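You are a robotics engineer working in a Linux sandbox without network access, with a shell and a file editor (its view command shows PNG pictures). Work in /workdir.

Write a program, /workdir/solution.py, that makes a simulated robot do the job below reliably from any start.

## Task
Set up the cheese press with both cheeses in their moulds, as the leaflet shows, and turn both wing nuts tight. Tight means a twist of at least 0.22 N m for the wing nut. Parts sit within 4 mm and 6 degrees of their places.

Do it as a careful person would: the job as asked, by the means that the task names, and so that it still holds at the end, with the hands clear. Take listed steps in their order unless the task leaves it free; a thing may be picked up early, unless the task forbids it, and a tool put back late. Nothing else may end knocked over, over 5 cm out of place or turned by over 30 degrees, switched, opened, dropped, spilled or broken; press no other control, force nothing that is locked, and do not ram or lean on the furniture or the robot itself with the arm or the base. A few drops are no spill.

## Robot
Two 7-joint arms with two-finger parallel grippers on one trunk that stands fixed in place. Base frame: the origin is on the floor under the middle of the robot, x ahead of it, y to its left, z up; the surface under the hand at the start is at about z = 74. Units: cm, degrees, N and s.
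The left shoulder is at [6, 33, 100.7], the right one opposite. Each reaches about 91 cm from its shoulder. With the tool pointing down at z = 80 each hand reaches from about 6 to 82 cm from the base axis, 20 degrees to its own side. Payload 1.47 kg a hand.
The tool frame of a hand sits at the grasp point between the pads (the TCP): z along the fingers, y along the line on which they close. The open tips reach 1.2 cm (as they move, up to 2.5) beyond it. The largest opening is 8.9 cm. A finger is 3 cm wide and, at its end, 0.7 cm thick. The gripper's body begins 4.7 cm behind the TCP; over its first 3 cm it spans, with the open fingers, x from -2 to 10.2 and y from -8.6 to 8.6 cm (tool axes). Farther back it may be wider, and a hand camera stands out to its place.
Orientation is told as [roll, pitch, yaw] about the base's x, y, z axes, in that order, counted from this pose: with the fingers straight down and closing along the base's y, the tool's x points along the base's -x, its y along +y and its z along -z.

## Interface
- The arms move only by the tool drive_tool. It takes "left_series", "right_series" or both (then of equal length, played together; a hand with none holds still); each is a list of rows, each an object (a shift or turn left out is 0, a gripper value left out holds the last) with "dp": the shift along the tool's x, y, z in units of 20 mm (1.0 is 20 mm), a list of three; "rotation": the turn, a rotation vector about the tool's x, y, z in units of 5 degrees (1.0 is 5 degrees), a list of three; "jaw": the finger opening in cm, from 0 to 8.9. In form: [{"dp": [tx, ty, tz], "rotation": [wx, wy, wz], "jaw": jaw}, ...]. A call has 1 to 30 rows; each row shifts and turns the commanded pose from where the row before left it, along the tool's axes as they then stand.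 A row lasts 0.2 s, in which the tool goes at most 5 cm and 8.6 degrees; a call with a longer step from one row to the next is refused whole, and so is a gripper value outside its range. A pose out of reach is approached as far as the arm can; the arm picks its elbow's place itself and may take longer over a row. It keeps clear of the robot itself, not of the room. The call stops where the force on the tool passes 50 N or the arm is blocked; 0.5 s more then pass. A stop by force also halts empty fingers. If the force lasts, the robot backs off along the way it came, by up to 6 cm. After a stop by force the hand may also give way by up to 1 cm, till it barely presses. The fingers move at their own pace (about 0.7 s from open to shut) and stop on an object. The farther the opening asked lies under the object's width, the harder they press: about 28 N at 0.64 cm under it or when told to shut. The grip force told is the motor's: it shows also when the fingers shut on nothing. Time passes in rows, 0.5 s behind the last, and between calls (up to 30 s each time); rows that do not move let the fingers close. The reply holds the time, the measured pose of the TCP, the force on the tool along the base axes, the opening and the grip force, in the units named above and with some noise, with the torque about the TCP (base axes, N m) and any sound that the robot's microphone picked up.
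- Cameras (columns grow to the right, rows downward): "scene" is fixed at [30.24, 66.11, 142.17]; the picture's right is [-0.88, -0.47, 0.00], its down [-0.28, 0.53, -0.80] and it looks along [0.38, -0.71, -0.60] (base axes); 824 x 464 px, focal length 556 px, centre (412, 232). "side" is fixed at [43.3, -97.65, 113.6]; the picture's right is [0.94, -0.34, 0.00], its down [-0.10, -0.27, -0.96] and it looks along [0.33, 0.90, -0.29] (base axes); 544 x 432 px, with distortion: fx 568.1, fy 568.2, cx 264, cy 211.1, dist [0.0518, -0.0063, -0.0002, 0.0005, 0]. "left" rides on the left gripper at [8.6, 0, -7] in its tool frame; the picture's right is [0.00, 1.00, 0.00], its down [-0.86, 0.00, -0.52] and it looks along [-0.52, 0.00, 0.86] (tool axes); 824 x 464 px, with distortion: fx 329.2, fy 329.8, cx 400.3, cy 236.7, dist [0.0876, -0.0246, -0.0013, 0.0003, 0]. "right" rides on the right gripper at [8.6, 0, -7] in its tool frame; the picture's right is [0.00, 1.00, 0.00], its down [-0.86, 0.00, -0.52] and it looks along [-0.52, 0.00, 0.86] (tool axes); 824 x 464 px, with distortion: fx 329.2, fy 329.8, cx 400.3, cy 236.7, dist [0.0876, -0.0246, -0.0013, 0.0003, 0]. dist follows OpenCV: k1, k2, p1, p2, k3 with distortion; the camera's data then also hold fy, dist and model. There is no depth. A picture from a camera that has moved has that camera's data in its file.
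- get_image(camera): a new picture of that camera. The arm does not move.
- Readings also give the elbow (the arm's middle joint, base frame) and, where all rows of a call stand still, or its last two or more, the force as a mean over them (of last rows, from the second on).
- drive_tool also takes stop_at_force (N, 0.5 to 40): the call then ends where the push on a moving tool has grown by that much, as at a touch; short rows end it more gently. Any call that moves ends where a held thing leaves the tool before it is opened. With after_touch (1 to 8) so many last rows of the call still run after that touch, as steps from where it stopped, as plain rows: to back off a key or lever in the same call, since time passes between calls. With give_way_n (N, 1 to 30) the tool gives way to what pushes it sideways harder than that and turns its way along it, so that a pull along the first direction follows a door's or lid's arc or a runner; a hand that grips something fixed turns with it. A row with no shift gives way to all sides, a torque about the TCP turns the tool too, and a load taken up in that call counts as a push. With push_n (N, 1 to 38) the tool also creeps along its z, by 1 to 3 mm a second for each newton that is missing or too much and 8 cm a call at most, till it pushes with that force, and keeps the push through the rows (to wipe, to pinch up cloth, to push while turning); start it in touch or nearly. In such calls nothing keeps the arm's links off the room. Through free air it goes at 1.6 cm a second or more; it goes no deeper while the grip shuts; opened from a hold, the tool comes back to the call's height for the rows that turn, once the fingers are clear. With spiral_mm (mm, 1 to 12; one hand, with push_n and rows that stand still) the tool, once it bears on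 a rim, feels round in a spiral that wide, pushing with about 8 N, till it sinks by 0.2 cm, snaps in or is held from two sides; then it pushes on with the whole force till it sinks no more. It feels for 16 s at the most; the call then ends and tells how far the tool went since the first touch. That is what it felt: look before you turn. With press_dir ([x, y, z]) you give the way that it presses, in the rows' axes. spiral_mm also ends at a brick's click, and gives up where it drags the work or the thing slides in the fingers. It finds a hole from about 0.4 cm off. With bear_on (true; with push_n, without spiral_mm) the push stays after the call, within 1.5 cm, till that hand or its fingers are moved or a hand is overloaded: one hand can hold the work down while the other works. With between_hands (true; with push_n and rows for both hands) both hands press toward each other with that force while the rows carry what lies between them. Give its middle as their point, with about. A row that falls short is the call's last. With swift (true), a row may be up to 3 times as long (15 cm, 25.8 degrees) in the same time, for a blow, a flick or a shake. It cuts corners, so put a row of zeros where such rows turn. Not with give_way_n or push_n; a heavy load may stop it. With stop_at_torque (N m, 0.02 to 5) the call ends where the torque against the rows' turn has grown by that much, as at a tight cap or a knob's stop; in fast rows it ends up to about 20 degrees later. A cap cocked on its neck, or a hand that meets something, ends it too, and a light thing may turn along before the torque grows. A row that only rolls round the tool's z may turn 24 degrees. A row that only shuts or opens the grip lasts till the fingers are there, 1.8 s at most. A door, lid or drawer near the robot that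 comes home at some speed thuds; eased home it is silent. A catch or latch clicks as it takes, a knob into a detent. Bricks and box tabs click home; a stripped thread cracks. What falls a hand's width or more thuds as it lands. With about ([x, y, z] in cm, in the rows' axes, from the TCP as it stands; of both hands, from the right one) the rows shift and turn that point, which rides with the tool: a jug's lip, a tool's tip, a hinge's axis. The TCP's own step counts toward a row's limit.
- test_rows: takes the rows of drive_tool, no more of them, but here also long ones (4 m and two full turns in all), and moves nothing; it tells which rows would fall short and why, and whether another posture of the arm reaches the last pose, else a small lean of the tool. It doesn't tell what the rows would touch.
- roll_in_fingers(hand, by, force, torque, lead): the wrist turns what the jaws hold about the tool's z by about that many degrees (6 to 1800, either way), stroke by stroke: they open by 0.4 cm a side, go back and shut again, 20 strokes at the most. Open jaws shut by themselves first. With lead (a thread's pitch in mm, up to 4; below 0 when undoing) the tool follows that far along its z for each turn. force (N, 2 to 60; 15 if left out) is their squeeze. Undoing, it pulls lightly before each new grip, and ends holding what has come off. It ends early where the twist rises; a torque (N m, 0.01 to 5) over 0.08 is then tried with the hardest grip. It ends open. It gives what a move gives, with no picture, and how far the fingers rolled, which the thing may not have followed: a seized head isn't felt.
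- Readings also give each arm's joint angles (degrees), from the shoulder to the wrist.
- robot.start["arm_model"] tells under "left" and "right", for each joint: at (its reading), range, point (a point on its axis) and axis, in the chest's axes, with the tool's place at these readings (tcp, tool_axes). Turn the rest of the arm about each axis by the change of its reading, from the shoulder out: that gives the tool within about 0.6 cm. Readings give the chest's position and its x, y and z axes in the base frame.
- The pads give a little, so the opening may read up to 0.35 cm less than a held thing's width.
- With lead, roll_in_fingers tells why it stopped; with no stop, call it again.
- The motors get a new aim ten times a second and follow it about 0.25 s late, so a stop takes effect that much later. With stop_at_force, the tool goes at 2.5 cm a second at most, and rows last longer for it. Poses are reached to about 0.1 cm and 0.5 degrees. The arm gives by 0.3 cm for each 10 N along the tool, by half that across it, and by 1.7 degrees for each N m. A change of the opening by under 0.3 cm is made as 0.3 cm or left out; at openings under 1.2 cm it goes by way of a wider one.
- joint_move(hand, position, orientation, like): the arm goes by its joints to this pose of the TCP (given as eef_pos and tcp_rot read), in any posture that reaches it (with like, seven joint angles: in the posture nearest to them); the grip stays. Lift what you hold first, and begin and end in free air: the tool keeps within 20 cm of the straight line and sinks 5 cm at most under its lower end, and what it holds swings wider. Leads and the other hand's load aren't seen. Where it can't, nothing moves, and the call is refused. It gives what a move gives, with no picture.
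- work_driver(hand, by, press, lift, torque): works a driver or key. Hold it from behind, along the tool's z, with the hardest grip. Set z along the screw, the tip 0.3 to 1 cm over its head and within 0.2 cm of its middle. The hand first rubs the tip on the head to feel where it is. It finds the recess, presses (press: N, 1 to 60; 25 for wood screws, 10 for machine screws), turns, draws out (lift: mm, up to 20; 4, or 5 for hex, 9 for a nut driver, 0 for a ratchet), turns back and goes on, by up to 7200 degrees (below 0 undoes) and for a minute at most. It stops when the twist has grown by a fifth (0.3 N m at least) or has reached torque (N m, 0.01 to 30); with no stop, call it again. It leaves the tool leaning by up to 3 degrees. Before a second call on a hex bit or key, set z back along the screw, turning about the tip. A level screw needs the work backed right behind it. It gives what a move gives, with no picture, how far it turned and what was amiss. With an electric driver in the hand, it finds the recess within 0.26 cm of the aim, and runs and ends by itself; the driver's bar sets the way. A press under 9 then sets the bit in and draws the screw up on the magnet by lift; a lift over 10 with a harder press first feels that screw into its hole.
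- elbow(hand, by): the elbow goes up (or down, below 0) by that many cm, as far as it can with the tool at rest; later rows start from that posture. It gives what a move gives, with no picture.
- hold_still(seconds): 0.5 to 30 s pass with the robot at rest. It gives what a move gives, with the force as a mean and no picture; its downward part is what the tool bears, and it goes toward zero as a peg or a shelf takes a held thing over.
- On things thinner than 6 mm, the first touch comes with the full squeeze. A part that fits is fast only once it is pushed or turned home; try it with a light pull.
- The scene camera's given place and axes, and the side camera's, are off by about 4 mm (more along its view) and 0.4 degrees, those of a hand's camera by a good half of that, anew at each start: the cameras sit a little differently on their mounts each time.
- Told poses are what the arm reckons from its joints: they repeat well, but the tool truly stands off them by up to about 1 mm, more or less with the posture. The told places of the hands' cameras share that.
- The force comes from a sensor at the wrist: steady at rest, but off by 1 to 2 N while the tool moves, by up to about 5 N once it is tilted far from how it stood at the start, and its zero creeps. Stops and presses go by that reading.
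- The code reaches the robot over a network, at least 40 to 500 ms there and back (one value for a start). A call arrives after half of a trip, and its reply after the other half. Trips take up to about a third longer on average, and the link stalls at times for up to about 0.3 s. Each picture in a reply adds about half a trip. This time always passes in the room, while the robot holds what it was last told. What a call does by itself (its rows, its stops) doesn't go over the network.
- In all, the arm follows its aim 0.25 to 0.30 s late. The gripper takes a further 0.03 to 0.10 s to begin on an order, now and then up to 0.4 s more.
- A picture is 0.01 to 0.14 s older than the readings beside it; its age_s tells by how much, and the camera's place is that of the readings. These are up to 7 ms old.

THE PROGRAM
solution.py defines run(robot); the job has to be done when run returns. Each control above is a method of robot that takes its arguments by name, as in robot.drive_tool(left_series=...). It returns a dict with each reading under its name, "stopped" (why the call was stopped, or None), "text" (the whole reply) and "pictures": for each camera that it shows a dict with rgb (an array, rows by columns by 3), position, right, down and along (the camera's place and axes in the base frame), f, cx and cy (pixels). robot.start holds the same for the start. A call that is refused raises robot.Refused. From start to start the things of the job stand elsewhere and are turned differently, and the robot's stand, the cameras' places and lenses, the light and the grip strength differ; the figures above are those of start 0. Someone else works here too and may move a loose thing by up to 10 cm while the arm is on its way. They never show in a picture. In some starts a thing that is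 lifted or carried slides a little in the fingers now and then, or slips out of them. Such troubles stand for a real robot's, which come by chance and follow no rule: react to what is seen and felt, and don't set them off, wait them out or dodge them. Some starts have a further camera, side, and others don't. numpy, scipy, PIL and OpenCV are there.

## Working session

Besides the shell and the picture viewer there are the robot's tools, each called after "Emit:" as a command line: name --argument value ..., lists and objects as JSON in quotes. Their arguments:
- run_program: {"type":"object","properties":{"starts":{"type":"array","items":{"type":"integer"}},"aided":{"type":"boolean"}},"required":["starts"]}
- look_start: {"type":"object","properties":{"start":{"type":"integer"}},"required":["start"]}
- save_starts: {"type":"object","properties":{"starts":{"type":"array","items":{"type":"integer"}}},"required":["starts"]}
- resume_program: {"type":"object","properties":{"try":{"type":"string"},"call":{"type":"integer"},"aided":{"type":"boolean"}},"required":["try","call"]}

Start 0 reads:
time: 0.0
left_eef_pos: [45.53, 8.18, 103.54]
left_tcp_rot: [0.0, 0.0, 0.0]
left_contact_force: [0.0, 0.0, 0.0]
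left_ft_torque: [0.0, 0.0, 0.0]
left_finger_gap: 8.89
left_grasp_force: 0.0
left_joint angles: [28.9, -2.4, 3.2, 108.3, 0.1, 74.0, -148.0]
left_elbow: [9.39, 30.8, 130.2]
right_eef_pos: [40.47, -22.41, 105.54]
right_tcp_rot: [0.0, -0.1, 0.1]
right_contact_force: [0.0, 0.0, 0.0]
right_ft_torque: [0.0, 0.0, 0.0]
right_finger_gap: 8.89
right_grasp_force: 0.1
right_joint angles: [77.5, -36.7, -44.9, 123.7, -25.1, 84.5, -138.7]
right_elbow: [6.51, -47.98, 126.41]
chest position: [0.01, -0.01, 100.69]
chest axes: [[1.0, 0.0004, 0.0], [-0.0004, 1.0, 0.0], [0.0, 0.0, 1.0]]
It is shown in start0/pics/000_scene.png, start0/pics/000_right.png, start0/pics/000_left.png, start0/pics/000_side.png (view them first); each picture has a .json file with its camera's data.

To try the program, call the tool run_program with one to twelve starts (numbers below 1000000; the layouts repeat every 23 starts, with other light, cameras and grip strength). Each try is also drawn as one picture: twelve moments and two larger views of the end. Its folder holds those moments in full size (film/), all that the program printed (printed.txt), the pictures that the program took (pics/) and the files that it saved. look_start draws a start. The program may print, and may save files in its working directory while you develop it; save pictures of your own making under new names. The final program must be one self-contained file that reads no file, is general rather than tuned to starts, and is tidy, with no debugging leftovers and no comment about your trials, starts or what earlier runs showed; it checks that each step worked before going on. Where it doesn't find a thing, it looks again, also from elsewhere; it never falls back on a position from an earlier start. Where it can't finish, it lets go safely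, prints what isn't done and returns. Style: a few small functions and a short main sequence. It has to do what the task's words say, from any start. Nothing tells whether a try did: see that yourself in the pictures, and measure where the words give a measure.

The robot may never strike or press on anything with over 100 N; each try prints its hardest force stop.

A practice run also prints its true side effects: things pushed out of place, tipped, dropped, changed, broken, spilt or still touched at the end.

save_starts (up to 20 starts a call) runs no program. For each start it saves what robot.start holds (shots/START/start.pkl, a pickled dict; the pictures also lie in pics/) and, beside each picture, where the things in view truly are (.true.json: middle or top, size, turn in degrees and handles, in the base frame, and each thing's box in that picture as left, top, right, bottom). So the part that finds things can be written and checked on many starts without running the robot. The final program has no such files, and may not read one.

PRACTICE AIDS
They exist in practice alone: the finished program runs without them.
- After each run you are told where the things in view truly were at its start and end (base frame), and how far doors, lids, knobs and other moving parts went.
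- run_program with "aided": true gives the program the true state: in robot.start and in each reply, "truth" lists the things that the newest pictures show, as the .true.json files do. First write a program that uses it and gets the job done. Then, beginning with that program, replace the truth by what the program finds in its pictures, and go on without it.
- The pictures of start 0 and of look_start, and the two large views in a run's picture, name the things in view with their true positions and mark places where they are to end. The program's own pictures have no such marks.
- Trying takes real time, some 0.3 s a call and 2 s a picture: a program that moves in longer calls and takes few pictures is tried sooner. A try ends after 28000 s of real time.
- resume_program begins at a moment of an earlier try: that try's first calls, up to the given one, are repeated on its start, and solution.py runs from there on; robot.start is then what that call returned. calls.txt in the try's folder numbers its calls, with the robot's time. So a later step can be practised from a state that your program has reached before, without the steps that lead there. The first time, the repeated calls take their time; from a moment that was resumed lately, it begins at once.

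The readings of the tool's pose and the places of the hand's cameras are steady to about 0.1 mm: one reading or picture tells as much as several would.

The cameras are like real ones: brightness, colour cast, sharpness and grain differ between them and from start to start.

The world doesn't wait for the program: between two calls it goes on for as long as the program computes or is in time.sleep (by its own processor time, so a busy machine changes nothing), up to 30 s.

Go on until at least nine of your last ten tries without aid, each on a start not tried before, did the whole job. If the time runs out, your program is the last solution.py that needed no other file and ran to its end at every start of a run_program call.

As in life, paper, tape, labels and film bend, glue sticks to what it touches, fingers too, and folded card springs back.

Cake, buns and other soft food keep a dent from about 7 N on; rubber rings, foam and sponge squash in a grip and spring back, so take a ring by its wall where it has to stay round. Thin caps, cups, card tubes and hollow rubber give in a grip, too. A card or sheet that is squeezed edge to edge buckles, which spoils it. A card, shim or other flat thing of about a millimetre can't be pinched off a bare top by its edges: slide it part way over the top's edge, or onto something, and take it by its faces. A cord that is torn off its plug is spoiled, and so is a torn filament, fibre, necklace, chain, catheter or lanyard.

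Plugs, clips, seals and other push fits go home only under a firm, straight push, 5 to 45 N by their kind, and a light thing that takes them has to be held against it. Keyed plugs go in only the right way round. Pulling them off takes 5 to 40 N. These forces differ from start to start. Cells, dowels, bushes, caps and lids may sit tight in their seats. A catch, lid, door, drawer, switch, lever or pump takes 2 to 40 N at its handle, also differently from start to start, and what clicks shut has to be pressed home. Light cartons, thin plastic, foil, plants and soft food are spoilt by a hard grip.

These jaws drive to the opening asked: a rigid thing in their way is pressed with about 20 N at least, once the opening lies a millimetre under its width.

```bash
cd /workdir; ls -laR . | head -50; cat start0/pics/*.json; nproc; free -g; python3 --version
```

```text
.:
total 16
drwxr-xr-x  4 agent agent 4096 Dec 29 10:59 .
drwxr-xr-x 22 root  root  4096 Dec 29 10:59 ..
drwxr-xr-x  2 agent agent 4096 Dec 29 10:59 pics
drwxr-xr-x  3 agent agent 4096 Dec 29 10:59 start0

./pics:
total 8
drwxr-xr-x 2 agent agent 4096 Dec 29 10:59 .
drwxr-xr-x 4 agent agent 4096 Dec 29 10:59 ..

./start0:
total 12
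drwxr-xr-x 3 agent agent 4096 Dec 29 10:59 .
drwxr-xr-x 4 agent agent 4096 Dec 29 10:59 ..
drwxr-xr-x 2 agent agent 4096 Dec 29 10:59 pics

./start0/pics:
total 1984
drwxr-xr-x 2 agent agent   4096 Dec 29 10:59 .
drwxr-xr-x 3 agent agent   4096 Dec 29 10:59 ..
-rw-r--r-- 1 agent agent    273 Jan  1  1970 000_left.json
-rw-r--r-- 1 agent agent 556844 Jan  1  1970 000_left.png
-rw-r--r-- 1 agent agent    275 Jan  1  1970 000_right.json
-rw-r--r-- 1 agent agent 504980 Jan  1  1970 000_right.png
-rw-r--r-- 1 agent agent    192 Jan  1  1970 000_scene.json
-rw-r--r-- 1 agent agent 542769 Jan  1  1970 000_scene.png
-rw-r--r-- 1 agent agent    273 Jan  1  1970 000_side.json
-rw-r--r-- 1 agent agent 396093 Jan  1  1970 000_side.png
{"position": [36.98, 8.21, 110.57], "right": [-0.0004, 1.0, -0.0017], "down": [0.8555, 0.0012, 0.5179], "along": [0.5179, -0.0013, -0.8555], "f": 329.2, "cx": 400.3, "cy": 236.7, "fy": 329.8, "dist": [0.0876, -0.0246, -0.0013, 0.0003, 0], "model": "radial", "age_s": 0.037}{"position": [31.92, -22.39, 112.65], "right": [-0.0014, 1.0, -0.0014], "down": [0.8547, 0.0019, 0.5191], "along": [0.5191, -0.0004, -0.8547], "f": 329.2, "cx": 400.3, "cy": 236.7, "fy": 329.8, "dist": [0.0876, -0.0246, -0.0013, 0.0003, 0], "model": "radial", "age_s": 0.016}{"position": [30.24, 66.11, 142.17], "right": [-0.881, -0.4731, 0.0], "down": [-0.2819, 0.5251, -0.803], "along": [0.3799, -0.7075, -0.596], "f": 556.3, "cx": 412.0, "cy": 232.0, "age_s": 0.1}{"position": [43.3, -97.65, 113.6], "right": [0.9394, -0.3429, 0.0], "down": [-0.0989, -0.2708, -0.9575], "along": [0.3283, 0.8995, -0.2883], "f": 568.1, "cx": 264.0, "cy": 211.1, "fy": 568.2, "dist": [0.0518, -0.0063, -0.0002, 0.0005, 0], "model": "radial", "age_s": 0.06}2
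               total        used        free      shared  buff/cache   available
Mem:               3           0           3           0           0           3
Swap:              0           0           0
Python 3.13.15
```

View /workdir/start0/pics/000_scene.png

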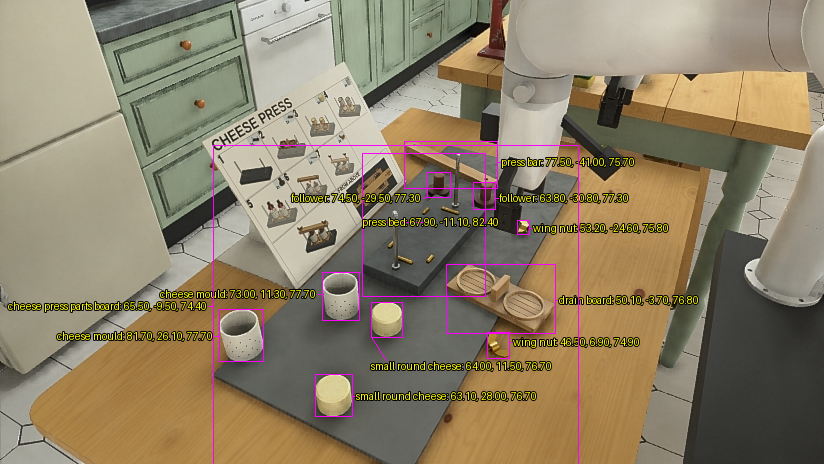

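View /workdir/start0/pics/000_right.png

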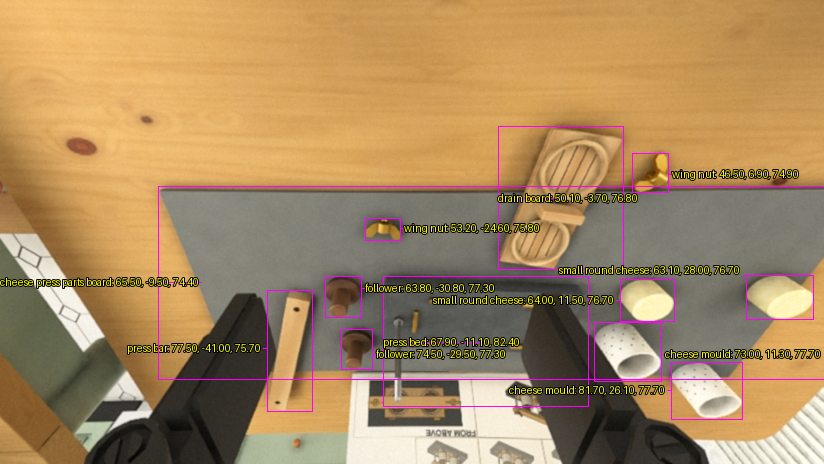

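View /workdir/start0/pics/000_left.png

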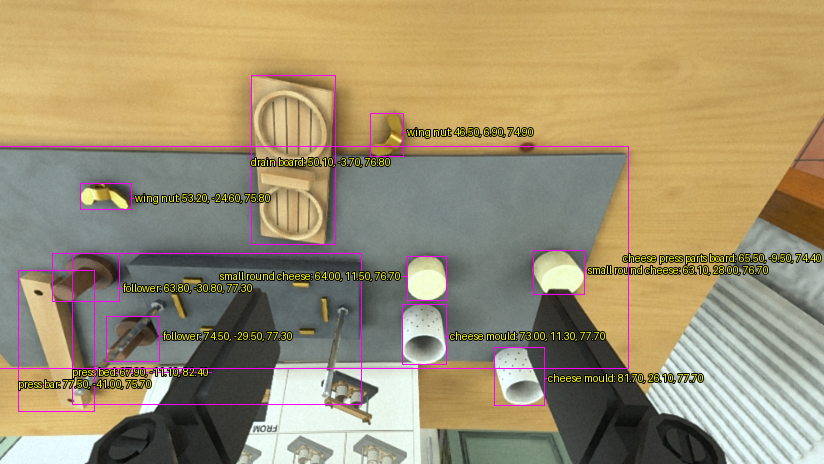

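View /workdir/start0/pics/000_side.png

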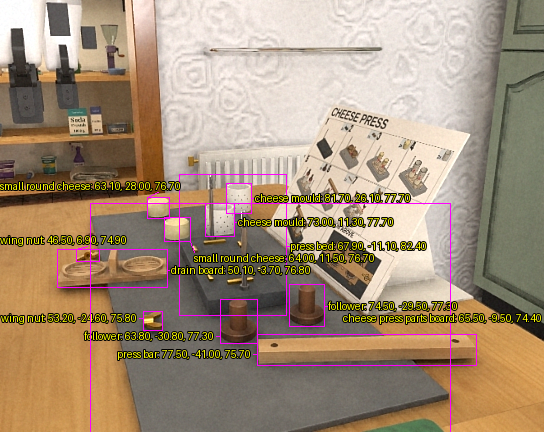

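Emit:
save_starts --starts '[0,1,2,3,4,5,6,7,8,9,10,11,12,13,14,15,16,17,18,19]'

```text
shots/0: start.pkl, pics/000_scene.true.json, pics/000_right.true.json, pics/000_left.true.json, pics/000_side.true.json
shots/1: start.pkl, pics/000_scene.true.json, pics/000_right.true.json, pics/000_left.true.json, pics/000_side.true.json
shots/2: start.pkl, pics/000_scene.true.json, pics/000_right.true.json, pics/000_left.true.json, pics/000_side.true.json
shots/3: start.pkl, pics/000_scene.true.json, pics/000_right.true.json, pics/000_left.true.json, pics/000_side.true.json
shots/4: start.pkl, pics/000_scene.true.json, pics/000_right.true.json, pics/000_left.true.json, pics/000_side.true.json
shots/5: start.pkl, pics/000_scene.true.json, pics/000_right.true.json, pics/000_left.true.json, pics/000_side.true.json
shots/6: start.pkl, pics/000_scene.true.json, pics/000_right.true.json, pics/000_left.true.json, pics/000_side.true.json
shots/7: start.pkl, pics/000_scene.true.json, pics/000_right.true.json, pics/000_left.true.json, pics/000_side.true.json
shots/8: start.pkl, pics/000_scene.true.json, pics/000_right.true.json, pics/000_left.true.json, pics/000_side.true.json
shots/9: start.pkl, pics/000_scene.true.json, pics/000_right.true.json, pics/000_left.true.json, pics/000_side.true.json
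shots/10: start.pkl, pics/000_scene.true.json, pics/000_right.true.json, pics/000_left.true.json, pics/000_side.true.json
shots/11: start.pkl, pics/000_scene.true.json, pics/000_right.true.json, pics/000_left.true.json, pics/000_side.true.json
shots/12: start.pkl, pics/000_scene.true.json, pics/000_right.true.json, pics/000_left.true.json, pics/000_side.true.json
shots/13: start.pkl, pics/000_scene.true.json, pics/000_right.true.json, pics/000_left.true.json, pics/000_side.true.json
shots/14: start.pkl, pics/000_scene.true.json, pics/000_right.true.json, pics/000_left.true.json, pics/000_side.true.json
shots/15: start.pkl, pics/000_scene.true.json, pics/000_right.true.json, pics/000_left.true.json, pics/000_side.true.json
shots/16: start.pkl, pics/000_scene.true.json, pics/000_right.true.json, pics/000_left.true.json, pics/000_side.true.json
shots/17: start.pkl, pics/000_scene.true.json, pics/000_right.true.json, pics/000_left.true.json, pics/000_side.true.json
shots/18: start.pkl, pics/000_scene.true.json, pics/000_right.true.json, pics/000_left.true.json, pics/000_side.true.json
shots/19: start.pkl, pics/000_scene.true.json, pics/000_right.true.json, pics/000_left.true.json, pics/000_side.true.json
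```

```bash
cd /workdir; ls shots/0 shots/0/pics; cat shots/0/pics/000_scene.true.json; echo; python3 -c "
import pickle
s=pickle.load(open('shots/0/start.pkl','rb'))
for k,v in s.items():
    if k=='pictures':
        for c,p in v.items(): print(c,{a:(b if a!='rgb' else b.shape) for a,b in p.items()})
    else: print(k,v)
"
```

```text
shots/0:
pics
start.pkl

shots/0/pics:
000_left.json
000_left.png
000_left.true.json
000_right.json
000_right.png
000_right.true.json
000_scene.json
000_scene.png
000_scene.true.json
000_side.json
000_side.png
000_side.true.json
{"time_s": 0.0, "things": [{"name": "press bed", "centre": [67.9, -11.1, 82.4], "size": [27.4, 12.0, 15.1], "yaw": 87.0, "tilt": 0, "foot_top_z": [74.9, 90.0], "box": [362, 153, 485, 296]}, {"name": "drain board", "centre": [50.1, -3.7, 76.8], "size": [17.6, 7.6, 3.8], "yaw": -9.0, "tilt": 0, "foot_top_z": [74.9, 78.7], "box": [446, 264, 555, 333]}, {"name": "cheese mould", "centre": [73.0, 11.3, 77.7], "size": [5.8, 5.8, 5.6], "yaw": 93.0, "tilt": 0, "foot_top_z": [74.9, 80.5], "box": [322, 272, 359, 320]}, {"name": "small round cheese", "centre": [64.0, 11.5, 76.7], "size": [4.9, 4.9, 3.6], "yaw": -90.0, "tilt": 0, "foot_top_z": [74.9, 78.5], "box": [371, 302, 402, 337]}, {"name": "follower", "centre": [74.5, -29.5, 77.3], "size": [5.0, 5.0, 4.8], "yaw": -90.0, "tilt": 0, "foot_top_z": [74.9, 79.7], "box": [427, 172, 450, 197]}, {"name": "cheese mould", "centre": [81.7, 26.1, 77.7], "size": [5.8, 5.8, 5.6], "yaw": -3.0, "tilt": 0, "foot_top_z": [74.9, 80.5], "box": [219, 309, 263, 361]}, {"name": "small round cheese", "centre": [63.1, 28.0, 76.7], "size": [4.9, 4.9, 3.6], "yaw": -120.0, "tilt": 0, "foot_top_z": [74.9, 78.5], "box": [315, 374, 352, 416]}, {"name": "follower", "centre": [63.8, -30.8, 77.3], "size":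 [5.0, 5.0, 4.8], "yaw": -68.0, "tilt": 0, "foot_top_z": [74.9, 79.7], "box": [473, 182, 495, 209]}, {"name": "press bar", "centre": [77.5, -41.0, 75.7], "size": [27.2, 3.2, 1.6], "yaw": -17.0, "tilt": 0, "foot_top_z": [74.9, 76.5], "box": [404, 141, 497, 188]}, {"name": "wing nut", "centre": [46.5, 6.9, 74.9], "size": [4.6, 1.8, 2.4], "yaw": -31.0, "tilt": 90, "foot_top_z": [73.3, 76.4], "box": [487, 332, 509, 358]}, {"name": "wing nut", "centre": [53.2, -24.6, 75.8], "size": [4.6, 1.8, 2.4], "yaw": 83.0, "tilt": 90, "foot_top_z": [74.9, 76.7], "box": [517, 220, 529, 234]}, {"name": "cheese press parts board", "centre": [65.5, -9.5, 74.4], "size": [84.0, 34.0, 0.9], "yaw": -90.0, "tilt": 0, "foot_top_z": [74.0, 74.9], "box": [213, 145, 578, 464]}]}
stopped None
text time: 0.0
left_eef_pos: [45.53, 8.18, 103.54]
left_tcp_rot: [0.0, 0.0, 0.0]
left_contact_force: [0.0, 0.0, 0.0]
left_ft_torque: [0.0, 0.0, 0.0]
left_finger_gap: 8.89
left_grasp_force: 0.0
left_joint angles: [28.9, -2.4, 3.2, 108.3, 0.1, 74.0, -148.0]
left_elbow: [9.39, 30.8, 130.2]
right_eef_pos: [40.47, -22.41, 105.54]
right_tcp_rot: [0.0, -0.1, 0.1]
right_contact_force: [0.0, 0.0, 0.0]
right_ft_torque: [0.0, 0.0, 0.0]
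right_finger_gap: 8.89
right_grasp_force: 0.1
right_joint angles: [77.5, -36.7, -44.9, 123.7, -25.1, 84.5, -138.7]
right_elbow: [6.51, -47.98, 126.41]
chest position: [0.01, -0.01, 100.69]
chest axes: [[1.0, 0.0004, 0.0], [-0.0004, 1.0, 0.0], [0.0, 0.0, 1.0]]
time 0.0
left_eef_pos [45.53, 8.18, 103.54]
left_tcp_rot [0.0, 0.0, 0.0]
left_contact_force [0.0, 0.0, 0.0]
left_ft_torque [0.0, 0.0, 0.0]
left_finger_gap 8.89
left_grasp_force 0.0
left_joint angles [28.9, -2.4, 3.2, 108.3, 0.1, 74.0, -148.0]
left_elbow [9.39, 30.8, 130.2]
right_eef_pos [40.47, -22.41, 105.54]
right_tcp_rot [0.0, -0.1, 0.1]
right_contact_force [0.0, 0.0, 0.0]
right_ft_torque [0.0, 0.0, 0.0]
right_finger_gap 8.89
right_grasp_force 0.1
right_joint angles [77.5, -36.7, -44.9, 123.7, -25.1, 84.5, -138.7]
right_elbow [6.51, -47.98, 126.41]
chest position [0.01, -0.01, 100.69]
chest axes [[1.0, 0.0004, 0.0], [-0.0004, 1.0, 0.0], [0.0, 0.0, 1.0]]
scene {'position': array([ 30.24,  66.11, 142.17]), 'right': array([-0.881 , -0.4731,  0.    ]), 'down': array([-0.2819,  0.5251, -0.803 ]), 'along': array([ 0.3799, -0.7075, -0.596 ]), 'f': 556.3, 'cx': 412.0, 'cy': 232.0, 'age_s': 0.1, 'rgb': (464, 824, 3)}
right {'position': array([ 31.92, -22.39, 112.65]), 'right': array([-0.0014,  1.    , -0.0014]), 'down': array([0.8547, 0.0019, 0.5191]), 'along': array([ 5.191e-01, -4.000e-04, -8.547e-01]), 'f': 329.2, 'cx': 400.3, 'cy': 236.7, 'fy': 329.8, 'dist': array([ 0.0876, -0.0246, -0.0013,  0.0003,  0.    ]), 'model': 'radial', 'age_s': 0.016, 'rgb': (464, 824, 3)}
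left {'position': array([ 36.98,   8.21, 110.57]), 'right': array([-4.0e-04,  1.0e+00, -1.7e-03]), 'down': array([0.8555, 0.0012, 0.5179]), 'along': array([ 0.5179, -0.0013, -0.8555]), 'f': 329.2, 'cx': 400.3, 'cy': 236.7, 'fy': 329.8, 'dist': array([ 0.0876, -0.0246, -0.0013,  0.0003,  0.    ]), 'model': 'radial', 'age_s': 0.037, 'rgb': (464, 824, 3)}
side {'position': array([ 43.3 , -97.65, 113.6 ]), 'right': array([ 0.9394, -0.3429,  0.    ]), 'down': array([-0.0989, -0.2708, -0.9575]), 'along': array([ 0.3283,  0.8995, -0.2883]), 'f': 568.1, 'cx': 264.0, 'cy': 211.1, 'fy': 568.2, 'dist': array([ 0.0518, -0.0063, -0.0002,  0.0005,  0.    ]), 'model': 'radial', 'age_s': 0.06, 'rgb': (432, 544, 3)}
arm_model {'left': {'at': [28.88, -2.37, 3.18, 108.33, 0.14, 74.05, -147.98], 'range': [[-175.0, 175.0], [-116.0, 118.0], [-175.0, 175.0], [-3.0, 181.0], [-175.0, 175.0], [-95.0, 178.0], [-175.0, 175.0]], 'point': [[6.0, 33.0, 0.0], [6.0, 33.0, 0.0], [4.94, 33.59, 29.27], [9.38, 30.8, 29.49], [39.1, 12.2, 27.52], [39.1, 12.2, 27.52], [45.54, 8.17, 17.82]], 'axis': [[0.0, 0.0, -1.0], [0.4829, 0.8757, 0.0], [0.0363, -0.02, -0.9991], [0.5307, 0.8476, 0.0023], [-0.8152, 0.5097, 0.275], [0.5301, 0.8479, 0.0], [0.0002, -0.0001, 1.0]], 'slides': [False, False, False, False, False, False, False], 'tcp': [45.54, 8.17, 2.84], 'tool_axes': [[-1.0, -0.0001, 0.0002], [-0.0001, 1.0, 0.0001], [-0.0002, 0.0001, -1.0]]}, 'right': {'at': [77.49, -36.67, -44.89, 123.73, -25.1, 84.54, -138.7], 'range': [[-175.0, 175.0], [-116.0, 118.0], [-175.0, 175.0], [-3.0, 181.0], [-175.0, 175.0], [-95.0, 178.0], [-175.0, 175.0]], 'point': [[6.0, -33.0, 0.0], [6.0, -33.0, 0.0], [2.21, -50.08, 23.5], [6.47, -47.97, 25.72], [34.73, -27.46, 29.51], [34.73, -27.46, 29.51], [40.45, -22.44, 19.82]], 'axis': [[0.0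, 0.0, 1.0], [-0.9763, 0.2166, 0.0], [-0.1293, -0.583, 0.8021], [-0.569, 0.7061, 0.4215], [0.7472, 0.658, -0.0935], [-0.661, 0.7504, -0.001], [0.0019, 0.0003, -1.0]], 'slides': [False, False, False, False, False, False, False], 'tcp': [40.48, -22.43, 4.84], 'tool_axes': [[-1.0, -0.0013, -0.0019], [-0.0013, 1.0, 0.0003], [0.0019, 0.0003, -1.0]]}}
```

Emit:
save_starts --starts '[20,21,22]'

```text
shots/20: start.pkl, pics/000_scene.true.json, pics/000_right.true.json, pics/000_left.true.json, pics/000_side.true.json
shots/21: start.pkl, pics/000_scene.true.json, pics/000_right.true.json, pics/000_left.true.json, pics/000_side.true.json
shots/22: start.pkl, pics/000_scene.true.json, pics/000_right.true.json, pics/000_left.true.json, pics/000_side.true.json
```

```bash
cd /workdir; mkdir -p tmp; cat > tmp/mont.py <<'E'
import pickle, numpy as np, cv2, sys, json
def load(i): return pickle.load(open(f'/workdir/shots/{i}/start.pkl','rb'))
for g in range(4):
    ims=[]
    for i in range(g*6,min(23,g*6+6)):
        s=load(i); im=s['scene']['rgb'][:,:,::-1].copy()
        cv2.putText(im,str(i),(10,30),0,1,(0,0,255),2); ims.append(im)
    while len(ims)<6: ims.append(ims[0]*0)
    cv2.imwrite(f'/workdir/tmp/scene{g}.png',np.vstack([np.hstack(ims[k:k+2]) for k in (0,2,4)]))
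for i in range(23):
    s=load(i)
    th={}
    T=[]
    for c in ('scene','left','right','side'):
        try: t=json.load(open(f'/workdir/shots/{i}/pics/000_{c}.true.json'))['things']
        except: continue
        for x in t:
            k=(x['name'],tuple(x['centre']))
            if k not in th: th[k]=x
    print(i,'side' in s,s['scene']['position'],s['scene']['along'],s['scene']['f'],s['scene']['rgb'].shape,s['left']['f'],s['left']['rgb'].shape,s['left_eef_pos'],s['right_eef_pos'],s['chest position'])
    for k,x in sorted(th.items()): print('    ',x['name'][:20],x['centre'],x['size'],x['yaw'],x['tilt'])
E
python3 tmp/mont.py > tmp/lay.txt; grep -v '^   ' tmp/lay.txt; sed -n 1,54p tmp/lay.txt
```

```text
Traceback (most recent call last):
  File "/workdir/tmp/mont.py", line 6, in <module>
    s=load(i); im=s['scene']['rgb'][:,:,::-1].copy()
                  ~^^^^^^^^^
KeyError: 'scene'
```

View /workdir/tmp/scene0.png

```text
The path /workdir/tmp/scene0.png does not exist. Please provide a valid path.
```

```bash
cd /workdir; sed -i "s/def load(i): return pickle.load(open(f'\/workdir\/shots\/{i}\/start.pkl','rb'))/def load(i):\n    s=pickle.load(open(f'\/workdir\/shots\/{i}\/start.pkl','rb')); s.update(s['pictures']); return s/" tmp/mont.py; python3 tmp/mont.py > tmp/lay.txt; grep -v '^   ' tmp/lay.txt; sed -n 1,54p tmp/lay.txt
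```

```text
0 True [ 30.24  66.11 142.17] [ 0.3799 -0.7075 -0.596 ] 556.3 (464, 824, 3) 329.2 (464, 824, 3) [45.53, 8.18, 103.54] [40.47, -22.41, 105.54] [0.01, -0.01, 100.69]
1 True [  7.67 100.9  158.58] [ 0.3894 -0.736  -0.5538] 637.4 (464, 824, 3) 329.2 (464, 824, 3) [37.59, 11.0, 107.82] [42.95, -17.19, 104.15] [0.0, -0.01, 100.7]
2 True [ 79.77 -65.75 164.68] [-0.1978  0.6019 -0.7737] 367.4 (464, 824, 3) 329.2 (464, 824, 3) [37.53, 57.71, 107.0] [42.2, -19.11, 108.72] [0.01, -0.0, 100.69]
3 True [ 15.91 -83.62 137.25] [ 0.5063  0.6624 -0.5521] 598.0 (464, 824, 3) 329.2 (464, 824, 3) [48.5, 10.83, 100.89] [40.87, -28.43, 110.5] [-0.01, 0.0, 100.71]
4 True [ 99.75  49.03 149.32] [-0.4955 -0.5548 -0.6683] 497.1 (464, 824, 3) 329.2 (464, 824, 3) [38.06, 9.18, 109.14] [35.82, -29.35, 109.59] [-0.01, -0.01, 100.69]
5 True [120.04  34.44 179.7 ] [-0.559  -0.1669 -0.8122] 590.4 (464, 824, 3) 329.2 (464, 824, 3) [45.66, 66.01, 108.76] [42.18, -19.02, 106.68] [0.02, -0.01, 100.7]
6 True [136.03  28.73 160.11] [-0.7167 -0.1173 -0.6874] 637.4 (464, 824, 3) 329.2 (464, 824, 3) [34.11, 61.58, 110.61] [44.69, -11.96, 100.16] [0.0, -0.01, 100.71]
7 True [ 20.4   97.03 161.89] [ 0.3124 -0.7374 -0.5989] 637.4 (464, 824, 3) 329.2 (464, 824, 3) [41.86, 19.75, 107.09] [43.64, -15.49, 104.21] [0.0, 0.0, 100.72]
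8 True [ -1.44  98.99 154.3 ] [ 0.4831 -0.6861 -0.5439] 637.4 (464, 824, 3) 329.2 (464, 824, 3) [43.74, 23.51, 105.12] [43.86, -14.67, 105.78] [0.0, 0.01, 100.7]
9 True [ 19.72  61.86 140.33] [ 0.4354 -0.6827 -0.5868] 578.2 (464, 824, 3) 329.2 (464, 824, 3) [50.29, 8.42, 109.87] [41.11, -21.34, 103.4] [-0.01, -0.01, 100.69]
10 True [ 25.21  69.29 174.37] [ 0.2721 -0.5353 -0.7996] 637.4 (464, 824, 3) 329.2 (464, 824, 3) [45.27, 66.52, 105.39] [55.71, -27.27, 100.18] [-0.0, -0.02, 100.69]
0 True [ 30.24  66.11 142.17] [ 0.3799 -0.7075 -0.596 ] 556.3 (464, 824, 3) 329.2 (464, 824, 3) [45.53, 8.18, 103.54] [40.47, -22.41, 105.54] [0.01, -0.01, 100.69]
     cheese mould [73.0, 11.3, 77.7] [5.8, 5.8, 5.6] 93.0 0
     cheese mould [81.7, 26.1, 77.7] [5.8, 5.8, 5.6] -3.0 0
     cheese press parts b [65.5, -9.5, 74.4] [84.0, 34.0, 0.9] -90.0 0
     drain board [50.1, -3.7, 76.8] [17.6, 7.6, 3.8] -9.0 0
     follower [63.8, -30.8, 77.3] [5.0, 5.0, 4.8] -68.0 0
     follower [74.5, -29.5, 77.3] [5.0, 5.0, 4.8] -90.0 0
     press bar [77.5, -41.0, 75.7] [27.2, 3.2, 1.6] -17.0 0
     press bed [67.9, -11.1, 82.4] [27.4, 12.0, 15.1] 87.0 0
     small round cheese [63.1, 28.0, 76.7] [4.9, 4.9, 3.6] -120.0 0
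     small round cheese [64.0, 11.5, 76.7] [4.9, 4.9, 3.6] -90.0 0
     wing nut [46.5, 6.9, 74.9] [4.6, 1.8, 2.4] -31.0 90
     wing nut [53.2, -24.6, 75.8] [4.6, 1.8, 2.4] 83.0 90
1 True [  7.67 100.9  158.58] [ 0.3894 -0.736  -0.5538] 637.4 (464, 824, 3) 329.2 (464, 824, 3) [37.59, 11.0, 107.82] [42.95, -17.19, 104.15] [0.0, -0.01, 100.7]
     cheese mould [67.7, 22.2, 77.7] [5.8, 5.8, 5.6] 50.0 0
     cheese mould [71.6, 36.5, 77.7] [5.8, 5.8, 5.6] 169.0 0
     cheese press parts b [60.5, 0.5, 74.4] [84.0, 34.0, 0.9] -90.0 0
     drain board [44.7, -0.9, 76.8] [17.6, 7.6, 3.8] 111.0 0
     follower [60.0, -19.5, 77.3] [5.0, 5.0, 4.8] -90.0 0
     follower [72.5, -18.5, 77.3] [5.0, 5.0, 4.8] 73.0 0
     press bar [66.0, -34.9, 75.7] [27.2, 3.2, 1.6] 154.0 0
     press bed [64.0, 0.5, 82.4] [27.4, 12.0, 15.1] -90.0 0
     small round cheese [59.0, 21.5, 76.7] [4.9, 4.9, 3.6] -90.0 0
     small round cheese [59.0, 38.2, 76.7] [4.9, 4.9, 3.6] -76.0 0
     wing nut [42.3, -16.1, 75.0] [4.6, 1.8, 2.4] -72.0 131
     wing nut [51.0, 33.5, 75.8] [4.6, 1.8, 2.4] -142.0 90
2 True [ 79.77 -65.75 164.68] [-0.1978  0.6019 -0.7737] 367.4 (464, 824, 3) 329.2 (464, 824, 3) [37.53, 57.71, 107.0] [42.2, -19.11, 108.72] [0.01, -0.0, 100.69]
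     cheese mould [72.7, 33.5, 77.7] [5.8, 5.8, 5.6] -141.0 0
     cheese mould [73.7, 17.2, 77.7] [5.8, 5.8, 5.6] -90.0 0
     cheese press parts b [64.7, -3.8, 74.4] [84.0, 34.0, 0.9] -90.0 0
     drain board [49.5, -6.8, 76.8] [17.6, 7.6, 3.8] -78.0 0
     follower [64.1, -23.8, 77.3] [5.0, 5.0, 4.8] -90.0 0
     follower [77.0, -21.7, 77.3] [5.0, 5.0, 4.8] 97.0 0
     press bar [75.6, -34.9, 75.7] [27.2, 3.2, 1.6] -154.0 0
     press bed [68.2, -3.8, 82.4] [27.4, 12.0, 15.1] -90.0 0
     small round cheese [63.2, 17.2, 76.7] [4.9, 4.9, 3.6] -90.0 0
     small round cheese [75.7, 24.6, 76.7] [4.9, 4.9, 3.6] 94.0 0
     wing nut [54.0, -20.0, 75.8] [4.6, 1.8, 2.4] 77.0 90
     wing nut [55.6, 12.3, 75.8] [4.6, 1.8, 2.4] 72.0 90
3 True [ 15.91 -83.62 137.25] [ 0.5063  0.6624 -0.5521] 598.0 (464, 824, 3) 329.2 (464, 824, 3) [48.5, 10.83, 100.89] [40.87, -28.43, 110.5] [-0.01, 0.0, 100.71]
     cheese mould [69.8, 10.6, 77.7] [5.8, 5.8, 5.6] 77.0 0
     cheese mould [78.2, 22.3, 77.4] [5.8, 5.8, 5.6] 149.0 14
     cheese press parts b [58.7, -10.3, 74.4] [84.0, 34.0, 0.9] -92.0 0
     drain board [45.4, -3.7, 76.8] [17.6, 7.6, 3.8] -155.0 0
     follower [57.5, -30.3, 77.3] [5.0, 5.0, 4.8] -92.0 0
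     follower [69.3, -30.3, 77.3] [5.0, 5.0, 4.8] -71.0 0
     press bar [63.5, -46.9, 75.7] [27.2, 3.2, 1.6] -32.0 0
     press bed [62.2, -10.4, 82.4] [27.4, 12.0, 15.1] -92.0 0
     small round cheese [61.0, 19.9, 76.7] [4.9, 4.9, 3.6] 76.0 0
     small round cheese [61.5, 8.0, 76.7] [4.9, 4.9, 3.6] 90.0 0
     wing nut [49.8, -31.5, 75.8] [4.6, 1.8, 2.4] 102.0 90
     wing nut [52.7, 13.7, 75.8] [4.6, 1.8, 2.4] -122.0 90
4 True [ 99.75  49.03 149.32] [-0.4955 -0.5548 -0.6683] 497.1 (464, 824, 3) 329.2 (464, 824, 3) [38.06, 9.18, 109.14] [35.82, -29.35, 109.59] [-0.01, -0.01, 100.69]
     cheese mould [67.2, 10.0, 77.7] [5.8, 5.8, 5.6] -56.0 0Traceback (most recent call last):
  File "/workdir/tmp/mont.py", line 22, in <module>
    for k,x in sorted(th.items()): print('    ',x['name'][:20],x['centre'],x['size'],x['yaw'],x['tilt'])
                                                                           ~^^^^^^^^
KeyError: 'size'
```

View /workdir/tmp/scene0.png

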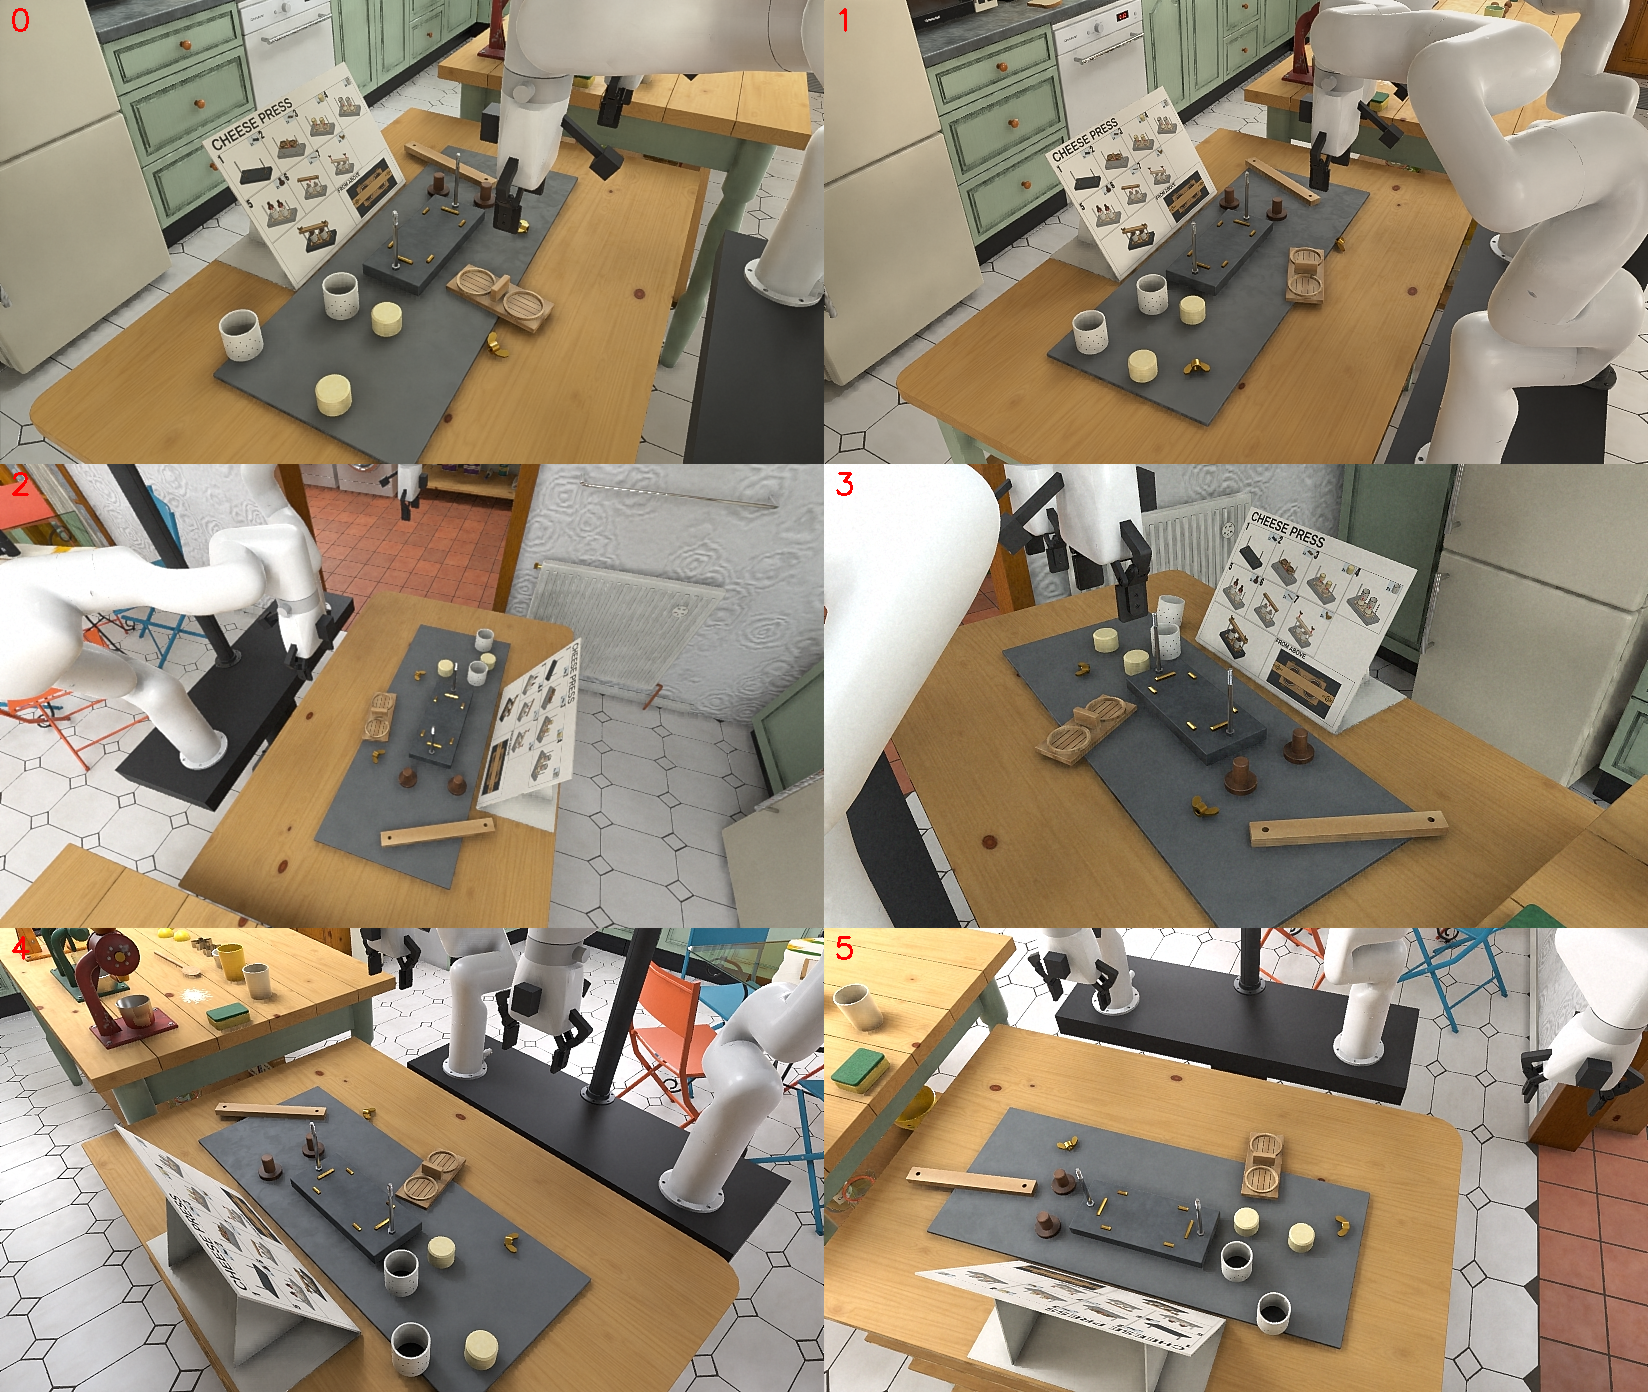

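```bash
cd /workdir; sed -i "s/x\['size'\],x\['yaw'\],x\['tilt'\]/x.get('size'),x.get('yaw'),x.get('tilt')/" tmp/mont.py; python3 tmp/mont.py > tmp/lay.txt; grep -v '^   ' tmp/lay.txt | cut -c1-170 | tail -13; for n in "press bed" "drain" "press bar" "wing nut" "cheese mould" ; do echo $n; grep "$n" tmp/lay.txt | cut -c5- | sed "s/$n//; s/\[[0-9., ]*\] \(-\?[0-9.]* [0-9]*\)$/\1/" | paste - - - - ; done; grep '^   ' tmp/lay.txt | grep -v -E "press bed|drain|press bar|wing nut|cheese mould|follower|small round|parts b"
```

```text
10 True [ 25.21  69.29 174.37] [ 0.2721 -0.5353 -0.7996] 637.4 (464, 824, 3) 329.2 (464, 824, 3) [45.27, 66.52, 105.39] [55.71, -27.27, 100.18] [-0.0, -0.02, 100.69]
11 True [ 90.24 -51.45 166.87] [-0.3359  0.4099 -0.8481] 418.4 (464, 824, 3) 329.2 (464, 824, 3) [45.3, 9.48, 103.46] [40.0, -23.3, 107.98] [0.01, -0.0, 100.69]
12 True [ 33.9   60.76 153.54] [ 0.3064 -0.5968 -0.7416] 587.9 (464, 824, 3) 329.2 (464, 824, 3) [45.11, 10.28, 104.39] [41.03, -21.39, 107.59] [0.03, -0.01, 100.71]
13 True [  4.35 134.07 180.46] [ 0.3906 -0.7482 -0.5363] 637.4 (464, 824, 3) 329.2 (464, 824, 3) [41.17, 21.16, 104.83] [34.62, -61.03, 106.35] [0.0, 0.01, 100.7]
14 True [ 26.09 -76.98 157.76] [ 0.3425  0.6004 -0.7226] 526.5 (464, 824, 3) 329.2 (464, 824, 3) [46.16, 65.41, 103.71] [40.71, -22.05, 108.4] [-0.0, -0.0, 100.7]
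15 True [   2.76 -122.95  192.88] [ 0.3876  0.6646 -0.6388] 637.4 (464, 824, 3) 329.2 (464, 824, 3) [48.86, 61.72, 102.59] [39.61, -23.88, 109.89] [-0.01, -0.02, 100.71]
16 True [ 80.01 -79.12 143.64] [-0.2175  0.7192 -0.6599] 463.0 (464, 824, 3) 329.2 (464, 824, 3) [46.76, 64.65, 102.03] [53.04, -26.6, 100.53] [-0.0, 0.0, 100.7]
17 True [117.55  11.09 174.53] [-0.5898 -0.1455 -0.7943] 529.5 (464, 824, 3) 329.2 (464, 824, 3) [44.11, 13.9, 103.61] [34.88, -60.67, 110.64] [-0.03, -0.01, 100.72]
18 True [ 97.13  49.98 162.45] [-0.4027 -0.4167 -0.815 ] 526.7 (464, 824, 3) 329.2 (464, 824, 3) [42.85, 17.36, 101.92] [44.22, -13.64, 103.28] [0.0, -0.01, 100.7]
19 True [ 30.3   80.06 163.01] [ 0.3153 -0.6389 -0.7018] 616.4 (464, 824, 3) 329.2 (464, 824, 3) [34.06, 61.51, 108.69] [36.63, -13.83, 109.94] [0.0, -0.01, 100.71]
20 True [ 29.18  78.   147.37] [ 0.3553 -0.6693 -0.6525] 537.7 (464, 824, 3) 329.2 (464, 824, 3) [40.77, 21.95, 103.68] [38.39, -7.65, 109.3] [0.0, -0.0, 100.69]
21 True [ 96.19 -48.7  162.79] [-0.3922  0.3817 -0.8369] 471.1 (464, 824, 3) 329.2 (464, 824, 3) [44.46, 12.78, 105.65] [45.47, -28.53, 99.96] [-0.02, 0.01, 100.7]
22 True [ 82.15  48.4  163.1 ] [-0.3436 -0.4851 -0.8041] 476.7 (464, 824, 3) 329.2 (464, 824, 3) [44.99, 10.8, 101.26] [38.24, -25.98, 108.84] [0.0, -0.01, 100.69]
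press bed
  [67.9, -11.1, 82.4] 87.0 0	  [64.0, 0.5, 82.4] -90.0 0	  [68.2, -3.8, 82.4] -90.0 0	  [62.2, -10.4, 82.4] -92.0 0
  [62.7, -9.8, 82.4] -89.0 0	  [69.0, 0.5, 82.4] -90.0 0	  [69.0, 5.5, 82.4] -90.0 0	  [64.0, 0.5, 82.4] -90.0 0
  [63.1, 4.0, 82.4] -91.0 0	  [63.6, -8.9, 82.4] -89.0 0	  [63.1, -0.1, 82.4] -90.0 0	  [61.1, -3.6, 82.4] -84.0 0
  [64.0, -4.5, 82.4] -90.0 0	  [69.0, 0.5, 82.4] -90.0 0	  [67.1, -3.4, 82.4] -103.0 0	  [69.0, -9.5, 82.4] -90.0 0
  [69.0, -4.5, 82.4] -90.0 0	  [66.2, 0.7, 82.4] 104.0 0	  [64.0, 5.5, 82.4] -90.0 0	  [67.9, 5.3, 82.4] -91.0 0
  [64.2, 11.4, 82.4] -93.0 0	  [62.1, -4.6, 82.4] 79.0 0	  [64.0, -4.5, 82.4] -90.0 0	
drain
  board [50.1, -3.7, 76.8] -9.0 0	  board [44.7, -0.9, 76.8] 111.0 0	  board [49.5, -6.8, 76.8] -78.0 0	  board [45.4, -3.7, 76.8] -155.0 0
  board [45.0, -5.5, 76.8] 17.0 0	  board [48.1, 19.3, 76.8] 9.0 5	  board [50.7, -2.8, 76.8] 167.0 0	  board [45.3, 0.4, 76.8] 37.0 0
  board [45.6, 5.3, 76.8] -2.0 0	  board [46.4, -10.2, 76.8] 72.0 0	  board [47.8, 27.3, 76.8] -79.0 0	  board [44.3, -6.5, 76.8] 120.0 0
  board [47.1, 5.7, 76.8] -174.0 0	  board [51.3, 6.5, 76.8] 89.0 0	  board [43.8, -13.2, 76.8] 166.0 0	  board [53.5, -13.2, 76.8] 97.0 0
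  board [52.9, 1.4, 76.8] -64.0 0	  board [46.1, -0.7, 76.8] 92.0 0	  board [45.7, 2.1, 76.8] -151.0 0	  board [54.4, 5.5, 76.8] -91.0 0
  board [50.5, 10.5, 76.8] -90.0 0	  board [40.9, -13.7, 76.6] -2.0 5	  board [47.6, -9.6, 76.8] -1.0 0	
press bar
  [77.5, -41.0, 75.7] -17.0 0	  [66.0, -34.9, 75.7] 154.0 0	  [75.6, -34.9, 75.7] -154.0 0	  [63.5, -46.9, 75.7] -32.0 0
  [59.0, -49.0, 75.7] 134.0 0	  [69.9, -38.2, 75.7] -81.0 0	  [69.5, -26.7, 75.7] -8.0 0	  [61.9, -28.3, 75.7] 9.0 0
  [59.8, -33.6, 75.7] 150.0 0	  [61.7, -43.1, 75.7] 173.0 0	  [64.3, -34.5, 75.7] -163.0 0	  [67.1, -37.6, 75.7] 165.0 0
  [60.5, -34.5, 75.7] 0.0 0	  [74.1, -29.3, 75.7] -10.0 0	  [59.3, -42.6, 75.7] 103.0 0	  [69.1, -38.3, 75.7] 0.0 0
  [71.6, -37.8, 75.7] 12.0 0	  [66.5, -33.5, 75.7] -148.0 0	  [59.1, -28.7, 75.7] 180.0 0	  [64.7, -27.8, 75.7] 0.0 0
  [63.6, -27.3, 75.7] 13.0 0	  [65.5, -35.4, 75.7] -17.0 0	  [63.7, -42.7, 75.7] 108.0 0	
wing nut
  [46.5, 6.9, 74.9] -31.0 90	  [53.2, -24.6, 75.8] 83.0 90	  [42.3, -16.1, 75.0] -72.0 131	  [51.0, 33.5, 75.8] -142.0 90
  [54.0, -20.0, 75.8] 77.0 90	  [55.6, 12.3, 75.8] 72.0 90	  [49.8, -31.5, 75.8] 102.0 90	  [52.7, 13.7, 75.8] -122.0 90
  [40.7, -33.2, 74.9] -148.0 90	  [46.4, 17.4, 75.8] -147.0 90	  [55.3, -23.1, 75.8] -45.0 90	  [58.6, 38.3, 75.8] 18.0 90
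  [49.1, -14.6, 75.8] -24.0 90	  [52.1, 15.9, 75.8] -59.0 90	  [40.4, -12.9, 74.9] -179.0 90	  [52.6, 25.5, 75.8] -164.0 90
  [53.7, 40.4, 75.8] -117.0 90	  [54.6, -13.4, 75.8] -3.0 90	  [40.3, 14.9, 74.9] 179.0 90	  [45.3, -24.2, 75.8] -112.0 90
  [41.3, -9.7, 74.9] 135.0 90	  [42.8, -22.0, 75.8] -31.0 90	  [45.6, 9.2, 75.8] -119.0 90	  [46.3, -22.8, 75.8] -104.0 90
  [40.7, -21.7, 74.9] -14.0 90	  [42.5, 19.8, 74.9] 12.0 90	  [46.3, 18.8, 74.9] -124.0 90	  [53.4, -23.8, 75.8] 82.0 90
  [48.5, -2.8, 75.8] -179.0 90	  [51.9, 2.8, 75.8] 148.0 90	  [44.8, -20.7, 74.9] -9.0 90	  [47.9, 10.4, 75.0] 82.0 83
  [45.3, -22.5, 74.9] 159.0 90	  [50.9, 19.5, 75.8] 114.0 90	  [41.2, 22.8, 74.9] 130.0 90	  [41.4, -12.8, 74.9] -13.0 90
  [46.0, -18.9, 75.8] -114.0 90	  [52.7, 43.6, 75.8] -80.0 90	  [45.6, -5.6, 74.9] -57.0 90	  [55.2, 35.3, 75.8] -177.0 90
  [45.1, -10.6, 75.8] 5.0 90	  [53.9, -3.1, 75.8] 105.0 90	  [39.6, 12.5, 74.9] -86.0 90	  [47.0, -29.3, 75.8] 9.0 90
  [41.0, -19.9, 74.9] 67.0 90	  [48.3, 10.0, 75.8] 92.0 90		
cheese mould
  [73.0, 11.3, 77.7] 93.0 0	  [81.7, 26.1, 77.7] -3.0 0	  [67.7, 22.2, 77.7] 50.0 0	  [71.6, 36.5, 77.7] 169.0 0
  [72.7, 33.5, 77.7] -141.0 0	  [73.7, 17.2, 77.7] -90.0 0	  [69.8, 10.6, 77.7] 77.0 0	  [78.2, 22.3, 77.4] 149.0 14
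  [67.2, 10.0, 77.7] -56.0 0	  [75.1, 21.4, 77.7] -95.0 0	  [72.9, 20.5, 77.7] 52.0 0	  [80.8, 29.6, 77.7] -19.0 0
  [74.5, 26.5, 77.7] -90.0 0	  [83.9, 33.8, 77.4] -36.0 15	  [69.5, 21.5, 77.7] -90.0 0	  [76.5, 34.0, 77.7] 71.0 0
  [69.2, 40.3, 77.7] 98.0 0	  [73.0, 25.2, 77.7] 2.0 0	  [65.9, 9.5, 77.7] -172.0 0	  [74.6, 22.1, 77.7] 178.0 0
  [68.5, 20.9, 77.7] -90.0 0	  [74.0, 38.3, 77.7] -68.0 0	  [72.7, 16.0, 77.7] 136.0 0	  [75.5, 26.5, 77.7] -49.0 0
  [67.5, 34.0, 77.7] 137.0 0	  [68.4, 14.1, 77.7] 1.0 0	  [72.7, 35.1, 77.7] -48.0 0	  [74.5, 21.5, 77.7] -90.0 0
  [69.5, 16.5, 77.7] -90.0 0	  [77.0, 30.2, 77.7] -142.0 0	  [74.5, 11.5, 77.7] -90.0 0	  [81.8, 20.5, 77.7] 94.0 0
  [64.4, 30.2, 77.7] 26.0 0	  [72.5, 17.1, 77.7] 85.0 0	  [69.1, 21.5, 77.7] -91.0 0	  [78.3, 30.8, 77.5] -89.0 16
  [68.3, 23.9, 77.7] 95.0 0	  [70.5, 42.9, 77.7] 45.0 0	  [72.0, 44.2, 77.7] 39.0 0	  [76.7, 24.0, 77.7] 109.0 0
  [73.6, 30.7, 77.7] -1.0 0	  [74.6, 41.9, 77.7] -25.0 0	  [71.0, 17.1, 77.7] -151.0 0	  [72.6, 27.8, 77.7] 48.0 0
  [67.9, 29.8, 77.7] 72.0 0	  [69.5, 16.5, 77.7] -90.0 0		
     sponge [53.5, -65.5, 89.6] None None None
     coffee bean beaker [44.0, -75.0, 92.0] [7.2, 7.2, 8.0] 90.0 0
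     sponge [58.5, -65.5, 89.6] None None None
     coffee bean beaker [39.0, -75.0, 92.0] [7.2, 7.2, 8.0] 90.0 0
     sponge [53.5, -65.5, 89.6] None None None
     sponge [53.5, -70.5, 89.6] None None None
```

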